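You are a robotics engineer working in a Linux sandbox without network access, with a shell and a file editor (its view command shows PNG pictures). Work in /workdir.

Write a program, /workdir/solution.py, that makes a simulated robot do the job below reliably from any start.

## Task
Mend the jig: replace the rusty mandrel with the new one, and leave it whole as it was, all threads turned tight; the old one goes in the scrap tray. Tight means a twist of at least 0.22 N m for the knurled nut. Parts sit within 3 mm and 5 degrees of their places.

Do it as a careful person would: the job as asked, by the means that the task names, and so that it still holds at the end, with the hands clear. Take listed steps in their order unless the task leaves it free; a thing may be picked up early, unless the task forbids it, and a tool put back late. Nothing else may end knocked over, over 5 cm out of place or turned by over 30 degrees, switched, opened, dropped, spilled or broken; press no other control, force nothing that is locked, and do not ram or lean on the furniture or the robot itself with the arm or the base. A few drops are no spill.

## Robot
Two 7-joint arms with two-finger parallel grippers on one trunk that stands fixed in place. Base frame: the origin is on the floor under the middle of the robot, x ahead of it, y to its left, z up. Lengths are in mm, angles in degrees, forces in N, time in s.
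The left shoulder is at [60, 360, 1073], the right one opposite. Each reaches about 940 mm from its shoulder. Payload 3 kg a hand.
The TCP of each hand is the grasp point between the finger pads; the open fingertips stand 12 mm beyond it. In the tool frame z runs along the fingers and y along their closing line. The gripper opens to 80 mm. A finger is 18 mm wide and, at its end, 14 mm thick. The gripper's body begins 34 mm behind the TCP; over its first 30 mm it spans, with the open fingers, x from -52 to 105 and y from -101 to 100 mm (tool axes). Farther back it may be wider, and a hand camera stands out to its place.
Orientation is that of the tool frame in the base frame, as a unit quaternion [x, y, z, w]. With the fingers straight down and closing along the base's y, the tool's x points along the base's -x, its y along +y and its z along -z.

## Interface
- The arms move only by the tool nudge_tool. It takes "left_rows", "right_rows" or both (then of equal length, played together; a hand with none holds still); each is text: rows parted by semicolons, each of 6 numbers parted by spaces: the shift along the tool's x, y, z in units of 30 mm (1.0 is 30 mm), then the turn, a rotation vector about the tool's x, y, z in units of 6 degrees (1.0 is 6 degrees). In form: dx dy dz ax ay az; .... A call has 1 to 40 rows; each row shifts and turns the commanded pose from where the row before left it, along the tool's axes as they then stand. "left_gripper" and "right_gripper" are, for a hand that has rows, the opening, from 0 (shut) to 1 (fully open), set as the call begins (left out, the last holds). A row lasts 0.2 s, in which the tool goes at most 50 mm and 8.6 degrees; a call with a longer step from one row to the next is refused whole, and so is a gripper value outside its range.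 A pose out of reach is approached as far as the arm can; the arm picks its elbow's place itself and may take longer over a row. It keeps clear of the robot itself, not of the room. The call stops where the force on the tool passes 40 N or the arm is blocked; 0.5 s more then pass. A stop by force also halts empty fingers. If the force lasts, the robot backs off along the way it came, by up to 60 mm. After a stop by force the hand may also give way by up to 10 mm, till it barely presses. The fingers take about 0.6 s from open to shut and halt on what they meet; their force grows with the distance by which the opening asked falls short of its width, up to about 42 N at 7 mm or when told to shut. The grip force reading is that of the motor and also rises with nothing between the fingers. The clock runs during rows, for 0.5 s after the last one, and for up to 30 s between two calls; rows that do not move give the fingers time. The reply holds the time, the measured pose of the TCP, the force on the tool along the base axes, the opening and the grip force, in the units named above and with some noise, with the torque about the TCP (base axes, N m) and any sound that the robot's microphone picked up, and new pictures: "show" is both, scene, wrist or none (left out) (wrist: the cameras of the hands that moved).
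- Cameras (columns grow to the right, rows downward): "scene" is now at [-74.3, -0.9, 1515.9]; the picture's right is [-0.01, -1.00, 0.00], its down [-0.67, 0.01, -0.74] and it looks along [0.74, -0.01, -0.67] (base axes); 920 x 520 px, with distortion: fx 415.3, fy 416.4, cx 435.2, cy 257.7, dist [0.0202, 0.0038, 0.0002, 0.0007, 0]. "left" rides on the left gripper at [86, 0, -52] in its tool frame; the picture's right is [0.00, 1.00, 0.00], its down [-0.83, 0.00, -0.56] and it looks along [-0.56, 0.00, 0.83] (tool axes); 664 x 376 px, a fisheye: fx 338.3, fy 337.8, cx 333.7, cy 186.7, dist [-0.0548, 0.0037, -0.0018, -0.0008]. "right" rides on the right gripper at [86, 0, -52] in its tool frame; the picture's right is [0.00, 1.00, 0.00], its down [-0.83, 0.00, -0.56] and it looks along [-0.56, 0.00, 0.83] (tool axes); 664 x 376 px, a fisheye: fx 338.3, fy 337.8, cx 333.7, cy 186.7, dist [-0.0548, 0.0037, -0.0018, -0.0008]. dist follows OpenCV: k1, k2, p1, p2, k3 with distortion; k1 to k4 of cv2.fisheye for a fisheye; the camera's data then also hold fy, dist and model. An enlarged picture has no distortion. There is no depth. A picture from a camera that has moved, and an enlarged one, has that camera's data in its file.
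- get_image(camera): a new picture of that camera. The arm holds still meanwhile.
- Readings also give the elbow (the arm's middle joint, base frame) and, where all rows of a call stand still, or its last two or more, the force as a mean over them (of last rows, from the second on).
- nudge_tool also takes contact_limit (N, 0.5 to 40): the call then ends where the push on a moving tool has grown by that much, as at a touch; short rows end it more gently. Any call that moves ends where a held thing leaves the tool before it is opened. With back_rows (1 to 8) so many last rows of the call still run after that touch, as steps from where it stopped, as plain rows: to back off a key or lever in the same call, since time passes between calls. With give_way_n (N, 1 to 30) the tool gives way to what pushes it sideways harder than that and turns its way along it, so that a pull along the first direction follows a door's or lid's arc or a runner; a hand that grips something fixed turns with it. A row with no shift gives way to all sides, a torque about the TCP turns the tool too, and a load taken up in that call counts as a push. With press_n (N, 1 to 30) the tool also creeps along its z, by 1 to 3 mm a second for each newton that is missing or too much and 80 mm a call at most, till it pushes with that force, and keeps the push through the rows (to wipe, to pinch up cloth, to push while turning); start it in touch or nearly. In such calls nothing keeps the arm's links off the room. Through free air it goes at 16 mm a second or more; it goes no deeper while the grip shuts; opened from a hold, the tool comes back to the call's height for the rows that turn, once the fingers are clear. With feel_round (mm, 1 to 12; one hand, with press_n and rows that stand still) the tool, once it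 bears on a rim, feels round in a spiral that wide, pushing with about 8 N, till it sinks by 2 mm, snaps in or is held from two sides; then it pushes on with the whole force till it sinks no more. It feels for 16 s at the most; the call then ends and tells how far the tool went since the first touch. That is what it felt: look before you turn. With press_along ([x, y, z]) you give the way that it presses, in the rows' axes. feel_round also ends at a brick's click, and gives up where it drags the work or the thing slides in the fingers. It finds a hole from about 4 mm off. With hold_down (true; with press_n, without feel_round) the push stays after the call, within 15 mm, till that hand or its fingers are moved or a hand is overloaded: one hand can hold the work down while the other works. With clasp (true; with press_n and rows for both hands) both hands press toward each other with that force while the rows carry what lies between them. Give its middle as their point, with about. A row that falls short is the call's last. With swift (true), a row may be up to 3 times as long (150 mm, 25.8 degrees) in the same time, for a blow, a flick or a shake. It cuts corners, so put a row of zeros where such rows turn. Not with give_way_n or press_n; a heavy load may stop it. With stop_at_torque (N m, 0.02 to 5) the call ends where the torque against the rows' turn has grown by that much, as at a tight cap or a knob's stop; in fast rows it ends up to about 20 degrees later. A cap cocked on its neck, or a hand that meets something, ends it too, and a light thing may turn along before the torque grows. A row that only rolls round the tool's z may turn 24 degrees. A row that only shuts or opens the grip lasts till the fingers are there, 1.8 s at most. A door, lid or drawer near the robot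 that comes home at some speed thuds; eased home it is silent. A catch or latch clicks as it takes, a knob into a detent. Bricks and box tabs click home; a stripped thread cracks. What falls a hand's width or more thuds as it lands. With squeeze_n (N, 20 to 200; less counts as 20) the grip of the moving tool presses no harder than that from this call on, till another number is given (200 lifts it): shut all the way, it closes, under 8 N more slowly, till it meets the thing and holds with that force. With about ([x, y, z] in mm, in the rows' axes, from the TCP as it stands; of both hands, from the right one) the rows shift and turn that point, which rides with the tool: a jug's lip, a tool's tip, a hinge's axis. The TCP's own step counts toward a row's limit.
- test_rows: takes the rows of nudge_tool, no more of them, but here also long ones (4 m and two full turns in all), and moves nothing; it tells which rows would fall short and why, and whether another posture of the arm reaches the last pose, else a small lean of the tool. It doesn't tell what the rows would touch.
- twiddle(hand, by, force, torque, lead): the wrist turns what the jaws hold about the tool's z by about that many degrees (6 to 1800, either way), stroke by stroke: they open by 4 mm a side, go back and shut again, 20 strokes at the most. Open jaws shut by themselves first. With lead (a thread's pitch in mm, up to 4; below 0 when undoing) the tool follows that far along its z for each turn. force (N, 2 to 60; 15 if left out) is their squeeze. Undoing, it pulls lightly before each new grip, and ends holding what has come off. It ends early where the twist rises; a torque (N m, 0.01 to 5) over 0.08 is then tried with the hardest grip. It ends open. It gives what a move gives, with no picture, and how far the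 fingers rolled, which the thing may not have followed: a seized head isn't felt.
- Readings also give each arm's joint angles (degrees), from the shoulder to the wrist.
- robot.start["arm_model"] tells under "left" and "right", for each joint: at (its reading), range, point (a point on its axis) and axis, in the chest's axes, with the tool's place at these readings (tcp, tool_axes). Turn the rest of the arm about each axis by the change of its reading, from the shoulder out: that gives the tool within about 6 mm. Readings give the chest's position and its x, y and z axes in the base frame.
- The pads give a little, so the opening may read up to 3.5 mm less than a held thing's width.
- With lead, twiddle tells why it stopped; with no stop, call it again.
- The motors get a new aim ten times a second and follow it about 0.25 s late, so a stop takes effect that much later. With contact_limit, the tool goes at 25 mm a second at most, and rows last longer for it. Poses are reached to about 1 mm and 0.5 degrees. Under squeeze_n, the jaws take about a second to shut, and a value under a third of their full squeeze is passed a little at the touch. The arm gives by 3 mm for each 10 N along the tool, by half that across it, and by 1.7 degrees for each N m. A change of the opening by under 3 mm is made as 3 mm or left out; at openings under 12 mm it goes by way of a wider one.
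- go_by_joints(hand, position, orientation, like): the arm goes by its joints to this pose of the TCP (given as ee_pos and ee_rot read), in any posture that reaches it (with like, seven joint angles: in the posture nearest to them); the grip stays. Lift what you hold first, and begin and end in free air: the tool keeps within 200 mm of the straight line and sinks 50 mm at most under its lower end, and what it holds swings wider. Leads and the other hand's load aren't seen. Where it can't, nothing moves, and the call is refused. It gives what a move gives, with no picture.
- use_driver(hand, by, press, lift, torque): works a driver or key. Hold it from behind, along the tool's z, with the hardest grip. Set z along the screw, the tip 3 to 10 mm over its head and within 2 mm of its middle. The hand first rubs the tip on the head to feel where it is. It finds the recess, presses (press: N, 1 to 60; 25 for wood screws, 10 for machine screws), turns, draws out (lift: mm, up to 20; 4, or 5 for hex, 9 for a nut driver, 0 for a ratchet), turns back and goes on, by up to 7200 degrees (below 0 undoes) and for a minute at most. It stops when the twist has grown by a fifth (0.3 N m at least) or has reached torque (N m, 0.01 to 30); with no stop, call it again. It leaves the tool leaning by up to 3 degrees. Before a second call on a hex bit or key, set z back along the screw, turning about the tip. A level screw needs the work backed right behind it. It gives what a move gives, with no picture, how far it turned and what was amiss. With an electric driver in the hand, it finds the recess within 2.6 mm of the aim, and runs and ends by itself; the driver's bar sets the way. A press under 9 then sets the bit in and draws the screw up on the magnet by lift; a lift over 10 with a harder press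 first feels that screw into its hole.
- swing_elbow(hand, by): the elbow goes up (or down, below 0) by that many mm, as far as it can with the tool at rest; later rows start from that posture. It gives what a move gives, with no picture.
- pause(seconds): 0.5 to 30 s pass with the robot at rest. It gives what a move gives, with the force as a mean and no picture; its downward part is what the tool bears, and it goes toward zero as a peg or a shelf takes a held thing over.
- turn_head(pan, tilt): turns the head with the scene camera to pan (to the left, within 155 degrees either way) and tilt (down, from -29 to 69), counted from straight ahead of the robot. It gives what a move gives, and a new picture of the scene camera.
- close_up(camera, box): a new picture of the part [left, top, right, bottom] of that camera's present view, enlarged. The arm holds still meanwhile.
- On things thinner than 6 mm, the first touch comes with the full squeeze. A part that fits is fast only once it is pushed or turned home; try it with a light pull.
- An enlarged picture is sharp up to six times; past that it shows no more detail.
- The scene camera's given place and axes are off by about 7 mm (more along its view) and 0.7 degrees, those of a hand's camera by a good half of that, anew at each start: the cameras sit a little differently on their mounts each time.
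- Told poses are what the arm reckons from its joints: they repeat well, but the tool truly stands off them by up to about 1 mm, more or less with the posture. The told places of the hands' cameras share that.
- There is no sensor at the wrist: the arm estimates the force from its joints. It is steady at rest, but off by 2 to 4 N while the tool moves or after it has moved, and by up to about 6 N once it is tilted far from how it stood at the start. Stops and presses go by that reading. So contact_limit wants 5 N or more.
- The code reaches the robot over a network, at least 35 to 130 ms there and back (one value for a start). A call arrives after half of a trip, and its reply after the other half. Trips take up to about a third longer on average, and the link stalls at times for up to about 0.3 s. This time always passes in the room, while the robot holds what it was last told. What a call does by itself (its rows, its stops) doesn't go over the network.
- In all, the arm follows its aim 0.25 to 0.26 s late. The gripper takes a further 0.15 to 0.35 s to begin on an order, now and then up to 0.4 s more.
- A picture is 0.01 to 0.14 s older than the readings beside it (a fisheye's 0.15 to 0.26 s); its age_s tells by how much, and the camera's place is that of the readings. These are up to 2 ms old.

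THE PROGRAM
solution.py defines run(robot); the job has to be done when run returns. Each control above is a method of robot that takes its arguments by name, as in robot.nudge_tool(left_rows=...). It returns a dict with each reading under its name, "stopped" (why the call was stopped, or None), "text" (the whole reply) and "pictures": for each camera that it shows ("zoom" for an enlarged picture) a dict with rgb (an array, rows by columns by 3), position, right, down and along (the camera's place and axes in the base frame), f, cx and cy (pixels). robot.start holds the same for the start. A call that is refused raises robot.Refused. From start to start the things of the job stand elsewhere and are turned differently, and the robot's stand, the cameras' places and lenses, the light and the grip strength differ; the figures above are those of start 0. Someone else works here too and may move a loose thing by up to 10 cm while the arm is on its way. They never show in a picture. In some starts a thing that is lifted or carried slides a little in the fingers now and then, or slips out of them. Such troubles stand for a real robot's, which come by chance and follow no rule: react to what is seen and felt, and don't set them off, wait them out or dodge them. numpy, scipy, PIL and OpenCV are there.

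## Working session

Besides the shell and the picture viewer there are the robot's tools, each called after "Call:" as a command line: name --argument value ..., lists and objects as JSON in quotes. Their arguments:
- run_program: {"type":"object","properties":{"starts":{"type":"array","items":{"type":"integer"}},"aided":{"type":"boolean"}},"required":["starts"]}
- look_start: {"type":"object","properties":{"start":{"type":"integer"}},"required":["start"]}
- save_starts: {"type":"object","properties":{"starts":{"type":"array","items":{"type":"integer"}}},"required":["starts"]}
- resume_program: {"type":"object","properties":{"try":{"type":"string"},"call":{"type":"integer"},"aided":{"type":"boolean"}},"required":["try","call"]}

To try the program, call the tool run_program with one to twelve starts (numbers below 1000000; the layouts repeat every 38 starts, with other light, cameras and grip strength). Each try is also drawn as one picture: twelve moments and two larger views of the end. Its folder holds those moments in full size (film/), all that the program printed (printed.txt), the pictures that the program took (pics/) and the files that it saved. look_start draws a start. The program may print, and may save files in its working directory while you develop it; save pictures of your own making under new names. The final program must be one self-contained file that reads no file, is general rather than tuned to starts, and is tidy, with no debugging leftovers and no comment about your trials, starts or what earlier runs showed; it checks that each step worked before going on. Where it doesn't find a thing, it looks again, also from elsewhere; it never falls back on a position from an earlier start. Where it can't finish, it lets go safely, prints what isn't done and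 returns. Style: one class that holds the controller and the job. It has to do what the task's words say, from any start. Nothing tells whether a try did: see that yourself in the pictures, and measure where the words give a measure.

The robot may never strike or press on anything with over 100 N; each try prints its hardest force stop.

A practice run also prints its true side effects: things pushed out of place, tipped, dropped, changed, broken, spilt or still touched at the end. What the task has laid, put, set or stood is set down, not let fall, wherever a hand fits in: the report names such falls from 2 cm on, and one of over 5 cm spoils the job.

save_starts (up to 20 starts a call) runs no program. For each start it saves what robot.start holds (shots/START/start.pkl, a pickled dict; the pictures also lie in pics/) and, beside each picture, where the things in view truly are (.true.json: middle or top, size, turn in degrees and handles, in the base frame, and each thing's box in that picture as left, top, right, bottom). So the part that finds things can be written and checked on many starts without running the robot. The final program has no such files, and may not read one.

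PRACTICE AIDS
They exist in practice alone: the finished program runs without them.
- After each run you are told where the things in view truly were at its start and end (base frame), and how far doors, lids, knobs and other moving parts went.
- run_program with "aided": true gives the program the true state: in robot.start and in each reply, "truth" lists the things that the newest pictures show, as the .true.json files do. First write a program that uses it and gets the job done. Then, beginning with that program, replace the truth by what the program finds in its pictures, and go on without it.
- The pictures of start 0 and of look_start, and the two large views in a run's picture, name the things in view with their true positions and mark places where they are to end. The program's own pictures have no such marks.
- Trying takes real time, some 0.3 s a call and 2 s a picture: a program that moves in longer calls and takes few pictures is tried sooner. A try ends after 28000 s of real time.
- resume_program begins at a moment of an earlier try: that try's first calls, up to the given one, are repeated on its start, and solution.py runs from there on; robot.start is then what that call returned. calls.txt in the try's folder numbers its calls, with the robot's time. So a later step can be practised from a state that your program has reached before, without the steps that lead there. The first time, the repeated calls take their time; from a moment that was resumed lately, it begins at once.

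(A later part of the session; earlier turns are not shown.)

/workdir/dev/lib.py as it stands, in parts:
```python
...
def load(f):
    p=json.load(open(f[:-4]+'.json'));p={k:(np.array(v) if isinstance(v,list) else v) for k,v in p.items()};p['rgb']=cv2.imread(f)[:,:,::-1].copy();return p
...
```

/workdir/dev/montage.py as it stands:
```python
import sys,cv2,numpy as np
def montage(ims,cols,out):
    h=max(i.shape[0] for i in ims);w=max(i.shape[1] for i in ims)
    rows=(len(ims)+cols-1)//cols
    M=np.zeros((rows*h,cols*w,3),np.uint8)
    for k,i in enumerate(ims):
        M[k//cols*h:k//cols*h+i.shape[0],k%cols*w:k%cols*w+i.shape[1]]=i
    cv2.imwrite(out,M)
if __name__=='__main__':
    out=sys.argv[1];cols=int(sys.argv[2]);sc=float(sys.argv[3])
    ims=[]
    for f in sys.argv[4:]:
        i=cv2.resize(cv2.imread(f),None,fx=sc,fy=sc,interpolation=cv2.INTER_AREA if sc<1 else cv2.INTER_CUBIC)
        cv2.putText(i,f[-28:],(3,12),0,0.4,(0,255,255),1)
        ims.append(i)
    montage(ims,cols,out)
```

```bash
cd /workdir; for r in 007_start0 008_start0 009_start0 019_start22 020_start22; do echo == $r; cut -c1-170 runs/$r/printed.txt | head -24; done; python -c "
import pickle;s=pickle.load(open('shots/0/start.pkl','rb'));print(s['arm_model']['left']['range'])"
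```

```text
== 007_start0
 t 41.3 [783.1 -29.9 767.2] err [ 0.98 -0.73  0.2 ] [0.   0.4  0.24] F [2.7, -0.7, -6.3] T [-0.3, -0.93, -0.44] w 42.0 0.1 q [  35   64   -6   76 -107   44  -39] 
shut t 43.1 [783.  -29.7 767. ] err [ 0.88 -0.53  0.  ] [-0.01  0.31  0.25] F [1.3, 0.2, -6.4] T [-0.53, -0.85, -0.63] w 35.4 41.7 q [  35   64   -6   76 -107   44  -39] 
time_s: 43.1
left_ee_pos: [699.9, 231.1, 800.1]
left_ee_rot: [0.675, 0.673, -0.213, 0.214]
left_contact_force: [0.6, -1.7, -2.3]
left_mean force: [0.54, -1.63, -2.27]
left_ft_torque: [0.07, 0.03, -0.21]
left_grip_width: 39.6
left_finger_force: 42.4
left_joint angles: [-19.8, 45.6, 28.0, 103.6, 26.5, 37.0, -111.4]
left_elbow: [333.1, 418.2, 1242.2]
right_ee_pos: [783.0, -29.7, 767.0]
right_ee_rot: [0.813, -0.112, 0.566, 0.079]
right_contact_force: [1.3, 0.2, -6.4]
right_mean force: [2.18, 0.47, -6.51]
right_ft_torque: [-0.53, -0.85, -0.63]
right_grip_width: 35.4
right_finger_force: 41.7
right_joint angles: [35.1, 63.7, -6.3, 75.7, -107.2, 43.7, -39.2]
right_elbow: [327.0, -183.9, 1139.1]
right joints allow a turn about the tool's z of: [160.0, -170.0]
chest position: [-0.1, 0.0, 1073.1]
chest axes: [[1.0, 0.0, 0.0], [0.0, 1.0, 0.0], [0.0, 0.0, 1.0]]
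== 008_start0
 t 40.9 [782.3 -29.6 766.4] err [ 0.21 -0.33 -0.6 ] [-0.05  0.1   0.08] F [2.5, -0.4, -7.0] T [-0.23, -1.01, -0.51] w 42.0 0.0 q [  35   63   -7   76 -110   42  -37] 
loose t 44.2 [781.7 -30.4 767.1] err [-0.32 -0.09  0.1 ] [0.07 0.24 0.08] F [3.9, -0.9, -3.7] T [-0.11, -0.66, -0.45] w 35.4 42.0 q [  34   61  -10   78 -142   30  -17] 
   nut [785.0, -30.0, 764.0] -70.0 0 real 16
pads 1 t 52.7 [774.7 -30.  767.2] err [-0.3  0.   0.2] [ 0.16  0.36 -0.03] F [2.9, -1.2, -4.2] T [-0.31, -0.68, -0.38] w 41.6 0.2 q [  36   61  -11   80 -131   33  -23] 
   nut [785.0, -30.0, 765.0] 45.0 0 real 29
pads 2 t 58.7 [775.1 -30.5 767.8] err [ 0.1 -0.5  0.8] [ 0.16  0.36 -0.03] F [2.9, -0.4, -4.9] T [-0.33, -0.79, -0.4] w 41.6 0.1 q [  36   61  -11   80 -131   33  -23] 
   nut [785.0, -30.0, 765.0] 178.0 0 real 44
front t 60.9 [746.1 -30.4 767.9] err [ 0.1 -0.4  0.9] [ 0.16  0.36 -0.03] F [1.8, -0.4, -5.6] T [-0.17, -0.92, -0.37] w 0.0 20.9 q [  38   57  -11   88 -132   36  -20] 
touch t 63.6 [752.7 -30.  767.3] err [0. 0. 0.] [0. 0. 0.] F [-0.6, 0.8, -5.9] T [-0.29, -0.94, -0.51] w 0.0 20.8 q [  38   58  -11   86 -132   36  -20] stopped in row 10
time_s: 63.6
b 29.299999999999955
 t 64.8 [747.4 -30.2 767.2] err [ 0.7 -0.2  0.2] [-0.41 -0.21 -0.01] F [3.1, -0.7, -3.9] T [-0.29, -0.54, -0.33] w 0.0 20.8 q [  38   57  -11   88 -132   37  -20] 
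   nut [785.0, -30.0, 765.0] 178.0 0 real 59
tips 0 t 70.2 [747.5 -20.  766.6] err [-0.2 -1.  -0.4] [-0.41 -0.21 -0.01] F [1.4, 0.1, -6.5] T [-0.34, -1.03, -0.44] w 0.0 20.7 q [  39   58  -11   86 -130   37  -22] 
   nut [785.0, -30.0, 765.0] -179.0 0 real 70
tips 1 t 75.5 [747.7 -19.2 766.5] err [ 0.  -0.2 -0.5] [-0.41 -0.21 -0.01] F [0.7, -2.0, -4.2] T [-0.13, -0.74, -0.19] w 0.0 21.3 q [  39   58  -11   86 -130   37  -22] 
   nut [785.0, -30.0, 765.0] -111.0 0 real 81
tips 2 t 80.7 [747.6 -19.7 766.5] err [-0.1 -0.7 -0.5] [-0.44 -0.21 -0.17] F [0.8, 0.0, -5.3] T [-0.31, -1.02, -0.42] w 0.0 20.8 q [  39   58  -11   86 -130   37  -22] 
   nut [785.0, -30.0, 766.0] 26.0 0 real 94
== 009_start0
tips [3, 11, 0, 0] t 85.9 [749.2 -18.7 768.9] err [ 0.5  0.3 -0.1] [ 0.16  0.36 -0.03] F [2.8, -1.2, -6.1] T [-0.13, -0.96, -0.25] w 0.0 21.1 q [  38   58  -10   86 -130 
   nut [785.0, -30.0, 767.0] -149.0 0 real 18
tips [4, 11, 0, 0] t 91.3 [749.  -19.6 770.4] err [ 0.3 -0.6  0.4] [ 0.07 -0.05 -0.09] F [1.1, 0.1, -2.0] T [-0.36, -0.51, -0.46] w 0.0 21.0 q [  39   58  -11   86 -131  
   nut [785.0, -30.0, 767.0] 34.0 0 real 32
tips [3, 14, 0, 0] t 96.6 [748.8 -16.2 769.7] err [ 0.1 -0.2 -0.3] [ 0.07 -0.21 -0.09] F [1.9, -0.1, -6.8] T [-0.2, -0.98, -0.4] w 0.0 20.8 q [  39   58  -10   86 -130   
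   nut [785.0, -30.0, 768.0] -114.0 0 real 45
tips [3, 16, 6, 0] t 102.0 [748.1 -14.3 770.8] err [-0.6 -0.3 -0.2] [-0.04 -0.05  0.25] F [1.9, 0.6, -7.1] T [-0.32, -1.09, -0.47] w 5.9 0.1 q [  39   58  -10   86 -130  
   nut [785.0, -30.0, 769.0] 135.0 0 real 60
tips [3, 14, 0, -4] t 107.3 [748.7 -15.  768.2] err [0.  1.  0.2] [ 0.07 -0.05 -0.09] F [2.2, -0.5, -5.7] T [-0.46, -0.89, -0.38] w 0.0 32.2 q [  39   58  -10   85 -130  
   nut [785.0, -30.0, 770.0] 3.0 0 real 74
tips [3, 14, 0, -4] t 112.7 [749.4 -15.7 770. ] err [0.7 0.3 1. ] [0.   0.11 0.  ] F [1.6, -0.3, -5.6] T [-0.22, -0.85, -0.35] w 0.0 32.4 q [  40   58  -12   85 -130   36
   nut [785.0, -30.0, 770.0] -110.0 0 real 89
tips [3, 14, 0, -4] t 118.0 [748.5 -16.1 768.9] err [-0.2 -0.1 -0.1] [0.09 0.11 0.07] F [2.3, -1.7, -7.9] T [-0.21, -1.02, -0.25] w 0.0 32.6 q [  40   58  -12   86 -130  
   nut [785.0, -30.0, 770.0] 125.0 0 real 104
tips [3, 14, 0, -4] t 123.4 [748.5 -16.1 768.8] err [-0.2 -0.1 -0.2] [-0.48  0.11  0.08] F [2.1, 0.6, -5.2] T [-0.13, -0.79, -0.53] w 0.0 32.7 q [  40   58  -12   86 -130
   nut [785.0, -30.0, 770.0] -4.0 0 real 121
tips [3, 14, 0, -4] t 128.8 [748.9 -15.9 769. ] err [0.2 0.1 0. ] [0.12 0.11 0.23] F [2.3, -0.7, -5.4] T [-0.18, -0.79, -0.5] w 0.0 32.8 q [  39   58  -12   85 -130   36 
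   nut [785.0, -30.0, 770.0] -113.0 0 real 135
tips [3, 14, 0, -4] t 134.2 [748.7 -16.3 768.2] err [ 0.  -0.3 -0.8] [ 0.17 -0.46 -0.44] F [2.3, 0.0, -3.6] T [-0.3, -0.63, -0.37] w 0.0 32.7 q [  40   58  -12   86 -129 
   nut [785.0, -30.0, 770.0] 156.0 0 real 150
tips [3, 14, 0, -4] t 139.5 [748.  -16.  769.3] err [-0.7  0.   0.3] [0.12 0.11 0.23] F [0.6, -1.1, -4.0] T [-0.18, -0.73, -0.43] w 0.0 32.5 q [  39   58  -11   86 -130  
   nut [785.0, -30.0, 770.0] 70.0 0 real 163
== 019_start22
aside 100.5 [701.7 126.3 818.4] [705.0, 126.0, 816.0] 16.0 0 w 35.0 [  39   40  -17  112 -164   39    3] 
Traceback (most recent call last):
  File "solution.py", line 124, in run
    view(-10,20,True,300,C);view(-40,15,True,300,C)
                            ~~~~^^^^^^^^^^^^^^^^^^^
  File "solution.py", line 117, in view
    if up: d.joints(h,c,Q,like=[30,50,0,90,-130,40,-25])
           ~~~~~~~~^^^^^^^^^^^^^^^^^^^^^^^^^^^^^^^^^^^^^
  File "solution.py", line 80, in joints
    r=s.upd(s.r.go_by_joints(hand=h,position=[float(v) for v in p],orientation=[float(v) for v in Rot.from_matrix(R).as_quat()],**kw))
            ~~~~~~~~~~~~~~~~^^^^^^^^^^^^^^^^^^^^^^^^^^^^^^^^^^^^^^^^^^^^^^^^^^^^^^^^^^^^^^^^^^^^^^^^^^^^^^^^^^^^^^^^^^^^^^^^^^^^^^^^^
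Refused: it found no way there; nothing moved
== 020_start22
aside 122.1 [691.2 329.3 769.8] [694.0, 331.0, 767.0] 48.0 0 w 35.0 [  34   46  -24  117 -139   44    0] 
old 128.8 [783.2 -80.1 819.7] [785.0, -81.0, 810.0] -90.0 0 w 8.0 [  33   52  -10   88 -120   37  -30] 
side 133.1 [680.5  59.4 815. ] [683.0, 59.0, 805.0] -90.0 0 w 8.0 [  45   51   -4   92 -107   50  -37] 
flat 137.7 [681.1  59.3 745.1] [681.0, 69.0, 743.0] 180.0 90 w 8.0 [  2  68  38  79 -28  34 -50] 
down 140.3 [681.6  59.7 734.4] [682.0, 70.0, 733.0] -180.0 90 w 8.0 [  3  70  37  78 -28  34 -51]  the force on the tool changed by as much as was asked; the 
left 143.0 [679.1  90.1 830. ] [681.0, 68.0, 726.0] 179.0 94 w 30.0 [  4  61  40  79 -26  41 -48] 
new 155.7 [ 658.1 -191.5  842.9] [661.0, -192.0, 834.0] -122.0 1 w 8.5 [  36   30  -14  125 -140   46  -11] 
over 158.9 [781.7 -79.2 840.5] [785.0, -80.0, 832.0] -123.0 1 w 8.5 [  33   50  -10   90 -120   36  -32] 
[[-164.0, 164.0], [-99.0, 99.0], [-164.0, 164.0], [6.0, 174.0], [-164.0, 164.0], [-33.0, 179.0], [-209.0, 119.0]]
```

```bash
cd /workdir; awk '/===== \[.old/{f=1} /===== put_nut_on/{f=0} f' runs/025_start16/log.txt | grep -v "locate jig" | sed -e 's/ (right hand): the force on the tool//' -e 's/tilt.*err/err/' -e 's/F \[[^]]*\]//' | cut -c1-170 | head -64; grep -n "go_by" runs/025_start16/calls.txt | cut -c1-330 | head
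```

```text
 93  191.1 ===== ['old']('lay',) real 223
 93  191.1 plan_pick old (68, 'right', [1], 'z[ 94 -34   0] x[  0   0 100]', array([  32,   57,    7,   91, -122,   77,  -30])) 1.5s
 95  191.1    nudge r 5  -> [ 450.2 -380.  1020.1] w 79.9  q [ -1 -24  -2 151  -1  53  -2]
 95  194.3 REFUSED go_by_joints it found no way there; nothing moved
 95  194.3 TROUBLE it found no way there; nothing moved
 95  194.3 ===== recover real 228
 96  196.9 ===== ['old']('lay',) real 230
 96  196.9 plan_pick old (76, 'right', [0], 'z[ 60 -72 -34] x[ 22 -26  94]', array([ 33,  64,  11,  68, -84,  82, -49])) 1.4s
 98  196.9    nudge r 5  -> [ 450.1 -379.9 1019.2] w 79.9  q [ -1 -24  -2 151  -1  52  -2]
 98  200.1 REFUSED go_by_joints it found no way there; nothing moved
 98  200.1 TROUBLE it found no way there; nothing moved
 98  200.1 ===== recover real 236
 99  202.8 ===== ['old']('lay',) real 238
 99  202.8 plan_pick old (79, 'right', [1], 'z[ 91 -42   0] x[  0   0 100]', array([  33,   59,    7,   87, -117,   80,  -33])) 1.7s
101  202.8    nudge r 5  -> [ 450.1 -379.9 1019.3] w 79.9  q [ -1 -24  -2 151  -1  52  -2]
101  206.2 REFUSED go_by_joints it found no way there; nothing moved
101  206.2 TROUBLE it found no way there; nothing moved
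101  206.2 ===== recover real 245
102  208.9 ===== ['old']('lay',) real 247
102  208.9 plan_pick old (88, 'right', [1], 'z[ 87 -50   0] x[  0   0 100]', array([  34,   61,    7,   83, -112,   82,  -35])) 1.4s
104  208.9    nudge r 5  -> [ 450.4 -380.  1020.1] w 79.9  q [ -1 -24  -2 151  -1  53  -2]
104  212.1 REFUSED go_by_joints it found no way there; nothing moved
104  212.1 TROUBLE it found no way there; nothing moved
104  212.1 ===== recover real 253
105  214.7 ===== ['old']('lay',) real 256
105  214.7 plan_pick old (106, 'right', [0], 'z[ 94  -8 -34] x[34 -3 94]', array([  22,   48,   10,   97, -130,   48,  -34])) 1.1s
107  214.7    nudge r 30  -> [697.3 -27.4 933.6] w 79.9  q [  18   32   16  109 -123   47  -42]
108  222.6    nudge r 1 {'right_gripper': 0.57} -> [697.3 -27.5 933.5] w 46.1  q [  18   32   16  109 -123   47  -42]
110  225.0 calibrate right 0.96 [ 0.7 -1.9 -2.8] [ 0.1  0.1 -0.1]
112  226.2 locate old OK [0.74] [734.8 -32.6 809.2] err [-0.2 -1.6 -0.8] true yaw -89.0 tilt 0
112  226.2 plan_pick old (104, 'right', [1], 'z[100  -9   0] x[  0   0 100]', array([  35,   53,   -1,   98, -136,   67,  -19])) 1.1s
113  226.2    nudge r 1 {'right_gripper': 0.38} -> [697.3 -27.4 933.6] w 29.9  q [  18   32   16  109 -123   47  -42]
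115  229.4    nudge r 8  -> [687.4 -28.  817. ] w 29.9  q [  26   50   12  107 -141   77  -22]
117  232.7 locate old OK [0.9] [734.7 -32.1 810.4] err [-0.3 -1.1  0.4] true yaw -89.0 tilt 0
118  232.7    nudge r 1  -> [687.4 -28.1 818.7] w 29.9  q [  26   50   12  107 -140   77  -23]
119  233.8    nudge r 15 {'contact_limit': 8} -> [731.8 -31.6 818.2] w 29.9  q [  25   53   11   99 -142   72  -24]
120  237.4    nudge r 1 {'right_gripper': 0.0} -> [731.9 -31.6 818.3] w 7.9  q [  25   53   11   99 -142   72  -24]
120  238.6 plan_held old (31, 0, array([ 663.2, -171.8,  738.1]), 'z[  -4    5 -100] x[ 59 -81  -6]', array([-17,  54,  35, 102, -41,  39, -86])) 0.4s
122  238.6    nudge r 22  -> [ 662.7 -171.8  787.8] w 7.9  q [-22  50  41 104 -41  44 -85]
124  245.1 locate tray OK [0.94] [ 656.9 -166.5  720. ] err [-1.1 -1.5  0. ] true yaw -144.0 tilt 0
124  245.1 locate old FAIL [0.33] [658.0, -164.0, 786.0]
124  245.1 locate old OK [0.61] [ 653.8 -160.6  797.9] err [-4.2  3.4 11.9] true yaw -145.0 tilt 93
124  245.1 plan_held old (40, 15, array([ 639.8, -149.3,  739.6]), 'z[ 29 -23 -93] x[-73  57 -37]', array([ 45,  46, -24, 115, -15,  13,  82])) 0.4s
126  245.1    nudge r 28  -> [ 640.4 -149.2  759.9] w 8.3  q [ 42  42 -21 116 -21  16  85]
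127  253.3    nudge r 17 {'contact_limit': 6} -> [ 639.6 -148.8  738.8] w 8.3  q [ 43  45 -22 115 -20  14  86] stopped in row 16 changed by as much as was asked; the comm
128  257.0    nudge r 1 {'right_gripper': 0.24} -> [ 639.6 -148.8  738.8] w 19.1  q [ 43  45 -22 115 -20  14  86]
129  258.2    nudge r 6  -> [ 627.  -139.1  780.1] w 19.1  q [ 46  38 -23 119 -21  17  86]
131  261.0 locate tray OK [0.89] [ 655.8 -165.   720.7] err [-1.2  1.   0.7] true yaw -143.0 tilt 0
131  261.0 locate old OK [0.67] [ 646.  -153.8  731.6] err [ 0.  -0.8  1.6] true yaw 52.0 tilt 94
131  261.0 ===== fit_mandrel real 336
131  261.0 plan_pick new (97, 'right', [0], 'z[ 47  82 -34] x[17 29 94]', array([-37,  69,  47,  87,  58,  31,  48])) 0.7s
133  261.0    nudge r 26  -> [ 772.5 -338.2  905.9] w 19.1  q [-44  49  44 100  65  40  50]
135  269.6 locate holder OK [0.98] [ 837.3 -265.3  719.1] err [ 0.3 -0.3 -0.9] true yaw -73.0 tilt 0
135  269.6 locate new OK [0.96] [ 808.9 -272.9  795.8] err [ 0.9  0.1 -2.2] true yaw -73.0 tilt 0
135  269.6 plan_pick new (96, 'right', [0], 'z[ 81  47 -34] x[30 17 94]', array([-34,  65,  46,  88, 131,  18,  -6])) 0.6s
136  269.6    nudge r 1 {'right_gripper': 0.38} -> [ 772.5 -338.2  906.1] w 30.2  q [-44  49  44 100  65  40  50]
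138  271.8    nudge r 15  -> [ 769.7 -294.6  820.7] w 30.2  q [-41  60  49  99 133  20  -9]
140  276.7 locate holder OK [0.99] [ 836.7 -265.5  719.9] err [-0.3 -0.5 -0.1] true yaw -73.0 tilt 0
140  276.7 locate new OK [0.94] [ 808.7 -273.4  797.3] err [ 0.7 -0.4 -0.7] true yaw -73.0 tilt 0
141  276.7    nudge r 1  -> [ 769.8 -297.2  821.9] w 30.2  q [-42  60  50  99 131  19  -7]
142  277.9    nudge r 16 {'contact_limit': 8} -> [ 805.5 -275.1  806.5] w 30.2  q [-35  66  49  88 129  16  -6]
143  281.6    nudge r 1 {'right_gripper': 0.0} -> [ 805.4 -275.   806.5] w 8.6  q [-35  66  49  88 128  16  -6]
143  282.8 plan_held new (47, 0, array([732.7, -33.8, 819.4]), 'z[ 61  72 -35] x[22 26 94]', array([-14,  62,  46,  90, 130,  18,  -3])) 0.1s
145  282.8    nudge r 21  -> [733.  -33.6 877.7] w 8.6  q [-20  60  55  91 133  10  -8]
40:40 77.3 s go_by_joints
501:501 897.1 s go_by_joints
```

```bash
cd /workdir; awk '/===== \[.old/{f=1} /===== tighten/{f=0} f' runs/025_start22/log.txt | sed -e 's/ (right hand): the force on the tool//' -e 's/moved.*err/err/' -e 's/F \[[^]]*\]//' -e 's/  */ /g' | cut -c1-150 | grep -v "gripper\|locate jig\|locate holder" | head -150
```

```text
100 202.2 ===== ['old']('lay',) real 240
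100 202.2 plan_pick old (35, 'right', [0], 'z[ 61 -72 -34] x[ 22 -26 94]', array([ 34, 66, -1, 64, -78, 73, -53])) 2.7s
102 202.2 nudge r 24 -> [709.3 9.8 897.5] w 50.5 q [ 41 56 4 70 -75 83 -53]
104 210.6 locate old OK [0.89] [785.6 -80.4 810.5] tilt 0.2 yaw -49.8 err [ 0.6 -0.4 0.5] true yaw -89.0 tilt 0
104 210.6 plan_pick old (36, 'right', [0], 'z[ 60 -72 -34] x[ 22 -26 94]', array([ 35, 66, -1, 64, -77, 72, -53])) 1.4s
107 214.0 nudge r 7 -> [757.7 -45.1 834.9] w 29.5 q [ 36 64 1 66 -77 76 -52]
109 217.2 locate old OK [0.87] [785.2 -80. 810.8] tilt 0.2 yaw -50.0 err [0.2 0. 0.8] true yaw -89.0 tilt 0
110 217.2 nudge r 1 -> [756.2 -45.5 834.6] w 29.5 q [ 36 63 2 67 -77 76 -52]
111 218.4 nudge r 15 {'contact_limit': 8} -> [782.8 -78.1 819.8] w 29.5 q [ 34 66 0 64 -78 72 -53]
112 223.4 plan_held old (-13, 52, array([640.5, 35.1, 735.6]), 'z[ 10 39 -91] x[-24 -88 -40]', array([ -1, 62, 34, 97, -34, 16, -29])) 0.3s
114 223.4 nudge r 23 -> [641.2 35.6 785.7] w 8.5 q [ -3 56 37 100 -31 19 -30]
116 230.2 locate old OK [0.79] [643.2 42.8 784.3] tilt 92.9 yaw 77.4 err [-0.8 -2.2 0.3] true yaw 160.0 tilt 94
116 230.2 plan_held old (4, 45, array([640.9, 36.8, 735.7]), 'z[ 10 40 -91] x[-23 -88 -42]', array([ 0, 62, 34, 97, -31, 15, -32])) 0.3s
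118 230.2 nudge r 6 -> [641. 37.7 755.9] w 8.5 q [ -2 60 36 98 -32 17 -31]
119 232.9 nudge r 17 {'contact_limit': 6} -> [641.3 36.2 734.7] w 8.5 q [ -1 62 34 97 -32 16 -32] stopped in row 17 changed by as much as was asked; t
121 238.1 nudge r 6 -> [635.6 17.7 775. ] w 19.5 q [ -5 56 37 104 -31 16 -32]
123 240.9 locate old OK [0.91] [639.2 44.4 726.4] tilt 92.9 yaw 74.3 err [-0.8 -1.6 0.4] true yaw 149.0 tilt 94
123 240.9 ===== fit_mandrel real 306
123 240.9 plan_pick new (92, 'right', [0], 'z[-40 85 -33] x[-14 30 94]', array([-24, 62, 31, 84, 34, 78, 46])) 0.7s
125 240.9 nudge r 27 -> [ 689.7 -259.3 907.8] w 19.5 q [-30 57 34 78 32 90 53]
127 249.2 locate new OK [0.99] [ 662.9 -191.7 798. ] tilt 0.1 yaw 114.9 err [ 1.9 0.3 -0. ] true yaw -122.0 tilt 0
127 249.2 plan_pick new (97, 'right', [0], 'z[ 47 81 -34] x[17 30 94]', array([-39, 53, 48, 116, 97, 29, 14])) 0.7s
130 251.3 nudge r 12 -> [ 639.9 -230.5 821.4] w 30.5 q [-46 49 49 122 94 32 16]
132 255.5 locate new OK [0.98] [ 663.5 -191.3 798.1] tilt 0.0 yaw 59.8 err [2.5 0.7 0.1] true yaw -122.0 tilt 0
133 255.5 nudge r 1 -> [ 641.1 -230.7 822.9] w 30.5 q [-46 48 49 122 95 32 16]
134 256.7 nudge r 16 {'contact_limit': 8} -> [ 662.3 -194.8 807.6] w 30.5 q [-40 53 48 116 96 29 15]
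135 262.1 plan_held new (48, 0, array([783. , -82.6, 820. ]), 'z[ 60 72 -34] x[22 26 94]', array([-16, 65, 46, 84, 110, 16, 14])) 0.1s
137 262.1 nudge r 16 -> [783.3 -82.5 877.2] w 8.2 q [-19 59 50 88 108 13 19]
139 267.2 locate new OK [0.81] [782.4 -85.8 867.4] tilt 7.2 yaw 50.2 err [-2.6 -4.8 -0.6] true yaw -131.0 tilt 1
140 267.2 nudge r 2 -> [787.7 -76. 877. ] w 8.2 q [-14 58 48 85 98 5 32]
141 269.1 nudge r 7 {'contact_limit': 7} -> [788.5 -77.2 844.8] w 8.2 q [-14 63 48 83 98 6 28]
143 272.1 locate new OK [0.82] [786.4 -82.6 837.8] tilt 1.4 yaw 50.2 err [-2.6 -5.6 2.8] true yaw -132.0 tilt 7
144 272.1 nudge r 1 -> [788.9 -76.4 839.5] w 8.2 q [-13 63 47 83 95 5 32]
145 273.9 nudge r 16 {'contact_limit': 6} -> [788.8 -75.7 836.6] w 8.2 q [-13 63 47 82 96 5 32] stopped in row 6 changed by as much as was asked; the 
146 275.6 nudge r 1 -> [788.9 -77.2 837.3] w 8.2 q [-13 63 47 83 95 5 32]
147 276.4 nudge r 15 {'contact_limit': 9} -> [788.7 -75.6 836.3] w 8.2 q [-13 63 47 82 95 5 32] stopped in row 6 changed by as much as was asked; the 
148 278.3 nudge r 1 -> [788.3 -76.5 842.3] w 8.2 q [-13 62 47 83 95 4 32]
150 280.2 locate new OK [0.84] [786.1 -81.9 839.6] tilt 1.5 yaw 50.2 err [-2.9 -5.9 6.6] true yaw -132.0 tilt 11
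151 280.2 nudge r 1 -> [790.8 -76.3 836.8] w 8.2 q [-13 63 47 82 96 6 30]
152 281.9 nudge r 17 {'contact_limit': 6} -> [791. -75.6 836.4] w 8.2 q [-13 63 47 82 96 6 30] stopped in row 4 changed by as much as was asked; the c
153 283.4 nudge r 1 -> [790.8 -76.5 836.5] w 8.2 q [-13 63 47 82 96 6 30]
154 284.1 nudge r 17 {'contact_limit': 9} -> [791.3 -75.6 836.2] w 8.2 q [-13 64 47 82 97 6 30] stopped in row 6 changed by as much as was asked; the 
155 286.0 nudge r 1 -> [788.4 -76.8 839.2] w 8.2 q [-13 63 47 83 97 6 30]
157 287.9 locate new OK [0.94] [785.2 -83. 833. ] tilt 2.1 yaw 50.2 err [-3.8 -7. 3. ] true yaw -132.0 tilt 13
158 287.9 nudge r 1 -> [787.3 -74.8 839.1] w 8.2 q [-14 64 48 83 100 7 26]
159 289.3 nudge r 16 {'contact_limit': 6} -> [787.8 -74.7 836.2] w 8.2 q [-14 64 48 82 100 7 26] stopped in row 6 changed by as much as was asked; the
160 291.1 nudge r 1 -> [787.1 -74.8 837. ] w 8.2 q [-14 64 48 83 100 7 26]
161 291.9 nudge r 15 {'contact_limit': 9} -> [788.4 -75. 836.4] w 8.2 q [-14 64 48 82 100 8 26] stopped in row 6 changed by as much as was asked; the 
162 293.7 nudge r 1 -> [788.5 -75.3 841.9] w 8.2 q [-14 63 48 82 102 7 24]
164 295.6 locate new OK [0.85] [785.3 -82.1 833.3] tilt 1.2 yaw 50.0 err [-4.7 -7.1 0.3] true yaw -133.0 tilt 13
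165 295.6 nudge r 1 -> [790.9 -73.1 842. ] w 8.2 q [-14 64 48 82 103 8 23]
166 297.0 nudge r 16 {'contact_limit': 6} -> [791.2 -72.6 835.1] w 8.2 q [-14 65 48 82 102 8 24] stopped in row 8 changed by as much as was asked; the
167 299.2 nudge r 1 -> [791.1 -73.7 836.5] w 8.2 q [-14 64 48 82 102 8 24]
168 300.0 nudge r 13 {'contact_limit': 9} -> [791.4 -72.4 835.3] w 8.2 q [-14 65 48 82 102 8 24] stopped in row 6 changed by as much as was asked; the
169 301.9 nudge r 1 -> [788.8 -75.3 844.1] w 8.0 q [-15 63 48 83 102 8 24]
171 303.7 locate new OK [0.91] [785. -82.6 834.5] tilt 1.1 yaw 50.3 err [-5. -8.6 -0.5] true yaw -133.0 tilt 14
172 303.7 nudge r 1 -> [789.8 -74.8 843.1] w 8.0 q [-15 64 48 83 104 9 21]
173 305.1 nudge r 17 {'contact_limit': 6} -> [790.3 -74.9 835.9] w 8.0 q [-15 64 48 82 104 9 21] stopped in row 9 changed by as much as was asked; the
174 307.5 nudge r 1 -> [790.2 -75.1 836.6] w 8.0 q [-15 64 48 82 104 9 21]
175 308.3 nudge r 12 {'contact_limit': 9} -> [790.4 -74.1 835.6] w 8.0 q [-15 64 48 82 103 9 22] stopped in row 6 changed by as much as was asked; the
176 310.1 nudge r 1 -> [789.2 -74.5 845.6] w 8.0 q [-15 63 48 83 103 9 23]
178 311.9 locate new OK [0.92] [785. -82.8 836.6] tilt 1.0 yaw 50.3 err [-5. -8.8 0.6] true yaw -133.0 tilt 15
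179 311.9 nudge r 1 -> [790.2 -71.4 841.8] w 8.0 q [-15 64 48 82 106 10 20]
180 313.4 nudge r 17 {'contact_limit': 6} -> [790.7 -71.4 835.3] w 8.2 q [-15 65 48 82 105 10 20] stopped in row 8 changed by as much as was asked; th
181 315.6 nudge r 1 -> [790.2 -71.4 836.2] w 8.2 q [-15 65 48 82 104 10 21]
182 316.4 nudge r 13 {'contact_limit': 9} -> [790.8 -71.2 835.1] w 8.2 q [-15 65 48 82 105 10 20] stopped in row 7 changed by as much as was asked; th
183 318.3 nudge r 1 -> [790.2 -72.9 844.6] w 8.2 q [-15 64 48 82 105 10 21]
185 320.1 locate new OK [0.91] [785.7 -81.4 835.8] tilt 0.5 yaw 50.1 err [-5.3 -9.4 0.8] true yaw -133.0 tilt 15
186 320.1 nudge r 1 -> [791.3 -75. 840.9] w 8.2 q [-15 64 48 82 103 10 23]
187 321.6 nudge r 16 {'contact_limit': 6} -> [792.5 -74.2 835.1] w 8.0 q [-15 65 48 82 104 11 22] stopped in row 8 changed by as much as was asked; th
188 323.9 nudge r 1 -> [791.5 -75. 837.3] w 8.0 q [-15 64 48 82 104 11 22]
189 324.6 nudge r 14 {'contact_limit': 9} -> [791.8 -74.3 835.1] w 8.0 q [-15 65 48 82 104 11 22] stopped in row 6 changed by as much as was asked; th
190 326.4 nudge r 1 -> [790.8 -74.1 843.5] w 8.0 q [-15 64 48 83 104 10 22]
192 328.3 locate new OK [0.91] [785.8 -83.5 836.1] tilt 1.6 yaw 50.1 err [ -6.2 -10.5 1.1] true yaw -134.0 tilt 18
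193 328.3 nudge r 1 -> [795.2 -72.6 840.3] w 8.0 q [-15 65 48 82 106 12 19]
194 329.6 nudge r 17 {'contact_limit': 6} -> [795.2 -71.3 834.6] w 8.0 q [-15 66 48 81 106 12 19] stopped in row 8 changed by as much as was asked; th
195 331.8 nudge r 1 -> [795.4 -72.7 836.4] w 8.0 q [-15 65 48 81 106 12 19]
196 332.6 nudge r 14 {'contact_limit': 9} -> [795. -72.5 834.2] w 8.0 q [-15 66 48 81 105 12 20] stopped in row 7 changed by as much as was asked; the
197 334.5 nudge r 1 -> [791.1 -72.4 842.4] w 8.0 q [-15 64 48 82 107 12 18]
199 336.4 locate new OK [0.94] [784.9 -83.1 836.2] tilt 0.7 yaw 50.1 err [ -8.1 -12.1 3.2] true yaw -135.0 tilt 20
200 336.4 nudge r 1 -> [789.3 -70.9 839. ] w 8.0 q [-16 65 48 83 108 13 17]
201 337.8 nudge r 17 {'contact_limit': 6} -> [789.8 -70.7 833.9] w 8.0 q [-15 65 48 82 108 13 17] stopped in row 8 changed by as much as was asked; th
202 340.0 nudge r 1 -> [788.8 -71.8 835.9] w 8.0 q [-16 65 48 83 108 13 17]
203 340.8 nudge r 15 {'contact_limit': 9} -> [790. -71.1 832.9] w 8.0 q [-16 65 48 82 108 14 17] stopped in row 7 changed by as much as was asked; the
204 342.7 nudge r 1 -> [791.8 -71.9 841.5] w 8.0 q [-16 64 48 82 107 13 18]
206 344.6 locate new OK [0.9] [784.8 -83. 836.2] tilt 1.8 yaw 50.3 err [ -8.2 -13. 3.2] true yaw -135.0 tilt 23
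207 344.6 nudge r 1 -> [795.6 -67.4 838.1] w 8.0 q [-15 66 48 81 108 15 16]
208 346.0 nudge r 17 {'contact_limit': 6} -> [796. -66.5 832.1] w 8.0 q [-15 66 47 80 108 15 17] stopped in row 8 changed by as much as was asked; the
209 348.2 nudge r 1 -> [795.1 -68.4 832.8] w 8.0 q [-15 66 47 81 108 15 17]
210 349.0 nudge r 13 {'contact_limit': 9} -> [796.2 -66.6 831.8] w 8.2 q [-15 66 47 81 108 15 16] stopped in row 6 changed by as much as was asked; th
211 350.7 nudge r 1 -> [793. -70.7 840. ] w 8.2 q [-16 65 48 82 109 15 16]
213 352.6 locate new OK [0.95] [785. -83.3 835.5] tilt 0.5 yaw 50.2 err [ -9. -13.3 3.5] true yaw -137.0 tilt 23
214 352.6 nudge r 1 -> [792.7 -72.6 837.6] w 8.2 q [-16 65 48 82 109 15 16]
215 353.8 nudge r 17 {'contact_limit': 6} -> [793.7 -72. 832.2] w 8.2 q [-16 66 47 82 108 16 16] stopped in row 8 changed by as much as was asked; the
216 355.9 nudge r 1 -> [793.2 -72.8 834.2] w 8.2 q [-16 65 47 82 109 16 16]
217 356.6 nudge r 15 {'contact_limit': 9} -> [793.4 -71.6 815.6] w 8.2 q [-15 68 46 81 108 16 15]
219 361.9 nudge r 6 -> [ 766. -104.5 827.4] w 19.2 q [-22 62 48 91 113 19 10]
221 364.7 locate new OK [0.67] [781.1 -91.4 806.1] tilt 12.9 yaw 50.8 err [-70.9 -24.4 67.1] true yaw -148.0 tilt 106
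221 364.7 ===== fit_mandrel real 514
221 364.7 plan_pick new (107, 'right', [0], 'z[ 65 75 -12] x[ 8 10 99]', array([-22, 68, 46, 89, 115, 32, 3])) 0.5s
223 364.7 nudge r 13 -> [ 695.2 -190.1 866.8] w 19.2 q [-44 53 52 116 115 37 2]
225 370.7 locate new FAIL [0.19] [852.0, -67.0, 739.0]
225 370.7 TROUBLE the new mandrel is not where it was expected
225 370.7 ===== recover real 523
226 373.9 ===== find_lost real 526
228 375.0 locate new FAIL [0.23] [852.0, -67.0, 739.0]
228 375.0 locate new OK [0.96, 0.63, 0.58, 0.58, 0.58, 0.62] [641.2 41.2 729.4] tilt 90.8 yaw 50.6 err [-210.8 108.2 -9.6] true yaw -148.0 tilt 106
228 375.0 ===== fit_mandrel real 531
228 375.0 plan_pick new (70, 'right', [1], 'z[ 0 1 -100] x[-20 -98 -1]', array([ 45, 56, -12, 86, 17, 39, -54])) 0.6s
229 375.0 nudge r 9 -> [ 639.3 -205.3 1020.1] w 19.2 q [-67 26 75 133 119 39 17]
230 381.6 go_by r 1 -> [ 554.6 -20.6 1020.8] w 19.2 q [ 58 12 -26 111 7 57 -49]
232 385.9 nudge r 9 -> [641.4 37.8 890.4] w 19.2 q [ 51 40 -21 89 18 53 -54]
234 389.5 locate new OK [0.99] [639.4 44.7 727.4] tilt 91.4 yaw 49.7 err [-212.6 111.7 -11.6] true yaw -148.0 tilt 106
234 389.5 plan_pick new (70, 'right', [0], 'z[ 8 36 -93] x[-21 -91 -37]', array([ 35, 52, 0, 95, 42, 21, -80])) 0.5s
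237 391.3 nudge r 8 -> [633.5 18.8 777.1] w 30.2 q [ 34 45 -1 102 41 23 -80]
239 394.6 locate new OK [0.98] [639.1 44. 727.1] tilt 92.1 yaw 95.3 err [-212.9 111. -11.9] true yaw -148.0 tilt 106
240 394.6 nudge r 1 -> [633.6 18.8 777. ] w 30.2 q [ 33 45 0 101 42 23 -81]
241 395.8 nudge r 15 {'contact_limit': 8} -> [637.5 35.3 736.1] w 30.2 q [ 34 52 0 95 43 22 -81]
242 400.6 plan_held new (42, 0, array([780.1, -75. , 819.6]), 'z[ 67 -66 -34] x[ 25 -24 94]', array([ 66, 78, -53, 74, -27, 44, -66])) 0.2s
244 400.6 nudge r 23 -> [778.5 -75.4 877.9] w 7.8 q [ 69 72 -56 79 -27 43 -70]
246 407.1 locate new OK [0.96] [784.3 -81.5 870.4] tilt 2.6 yaw -44.9 err [-67.7 -14.5 131.4] true yaw -148.0 tilt 106
247 407.1 nudge r 1 -> [779.5 -74.5 877.8] w 7.8 q [ 70 74 -57 78 -28 44 -68]
248 408.2 nudge r 7 {'contact_limit': 7} -> [778.9 -73.5 842.5] w 7.8 q [ 68 78 -55 76 -27 45 -67]
250 411.3 locate new OK [0.99] [784.7 -79.9 835.2] tilt 0.7 yaw -44.9 err [-67.3 -12.9 96.2] true yaw -148.0 tilt 106
251 411.3 nudge r 1 -> [778.7 -74.2 839.8] w 7.8 q [ 68 78 -56 76 -28 45 -66]
252 412.5 nudge r 16 {'contact_limit': 6} -> [778.9 -74.3 837.8] w 7.8 q [ 68 78 -55 75 -28 45 -66] stopped in row 5 changed by as much as was asked; 
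253 414.1 nudge r 1 -> [778.8 -74.2 838.3] w 7.8 q [ 68 78 -55 75 -28 45 -66]
254 414.9 nudge r 15 {'contact_limit': 9} -> [778.9 -74. 837.7] w 7.8 q [ 68 78 -55 75 -28 45 -66] stopped in row 5 changed by as much as was asked; t
255 416.5 nudge r 1 -> [779.3 -73.7 842.5] w 7.8 q [ 68 77 -55 76 -28 45 -66]
257 418.4 locate new OK [0.98] [785.2 -80.6 835.3] tilt 0.9 yaw -45.1 err [-66.8 -13.6 96.3] true yaw -148.0 tilt 106
258 418.4 nudge r 1 -> [780.6 -73.9 840.4] w 7.8 q [ 68 78 -55 75 -28 45 -66]
259 419.7 nudge r 17 {'contact_limit': 6} -> [781. -73.5 837.7] w 7.8 q [ 67 78 -55 74 -28 46 -66] stopped in row 6 changed by as much as was asked; t
260 421.4 nudge r 1 -> [780.7 -74.2 838.5] w 7.8 q [ 68 78 -55 75 -28 45 -66]
261 422.2 nudge r 15 {'contact_limit': 9} -> [781.1 -74.1 837.9] w 7.8 q [ 68 78 -55 75 -28 45 -65] stopped in row 5 changed by as much as was asked; 
262 423.9 nudge r 1 -> [779. -73.8 842.3] w 7.8 q [ 68 77 -55 76 -28 45 -66]
264 425.8 locate new OK [0.99] [785. -80.6 835.1] tilt 1.1 yaw -44.9 err [-67. -13.6 96.1] true yaw -148.0 tilt 106
265 425.8 nudge r 1 -> [777. -74. 840.4] w 7.8 q [ 69 78 -56 76 -28 44 -64]
266 426.9 nudge r 17 {'contact_limit': 6} -> [777.4 -73.9 837.7] w 7.8 q [ 68 78 -55 76 -29 45 -64] stopped in row 6 changed by as much as was asked; 
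267 428.7 nudge r 1 -> [777.3 -74. 838.3] w 7.8 q [ 68 78 -55 76 -29 45 -64]
268 429.4 nudge r 15 {'contact_limit': 9} -> [777.3 -73.4 819.9] w 7.8 q [ 67 80 -54 73 -28 46 -64]
270 434.7 nudge r 5 -> [746.6 -43.7 830.1] w 18.8 q [ 72 77 -54 77 -29 48 -63]
272 437.4 locate new OK [0.98] [785.1 -80.6 810.7] tilt 0.3 yaw -45.1 err [-66.9 -13.6 71.7] true yaw -148.0 tilt 106
272 437.4 ===== put_nut_on real 628
273 437.4 nudge r 12 -> [ 605.4 -108.8 1020.3] w 18.8 q [107 48 -76 122 -41 43 -63]
274 441.2 go_by r 1 -> [ 450.1 -380.3 1019.9] w 18.8 q [ -3 -24 0 152 0 52 -3]
276 445.1 nudge r 5 -> [ 450.1 -379.8 1020.8] w 18.8 q [ -3 -24 0 151 0 53 -3]
276 446.8 plan_held nut (34, 12, array([780.4, -81. , 788. ]), 'z[ 94 8 -34] x[34 3 94]', array([ 45, 71, -16, 61, -97, 34, -47])) 0.3s
278 446.8 nudge l 28 -> [779.1 -80.4 916.2] w 35.0 q [ 44 54 -13 74 -97 33 -54]
280 454.4 locate nut OK [1.0] [783.9 -77.8 913.3] tilt 1.9 yaw 4.7 err [-1.1 2.2 0.3] true yaw 28.0 tilt 0
281 454.4 nudge l 1 -> [780.7 -81.5 916.4] w 35.0 q [ 43 54 -12 73 -94 33 -58]
```

```bash
cd /workdir; python dev/montage.py tmp_a.png 3 0.7 runs/025_start22/v132.jpg runs/025_start22/v139.jpg runs/025_start22/v143.jpg runs/025_start0/v146.jpg runs/025_start0/v150.jpg runs/025_start16/v124.jpg; ls runs/025_start22 | grep -c jpg
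```

```text
63
```

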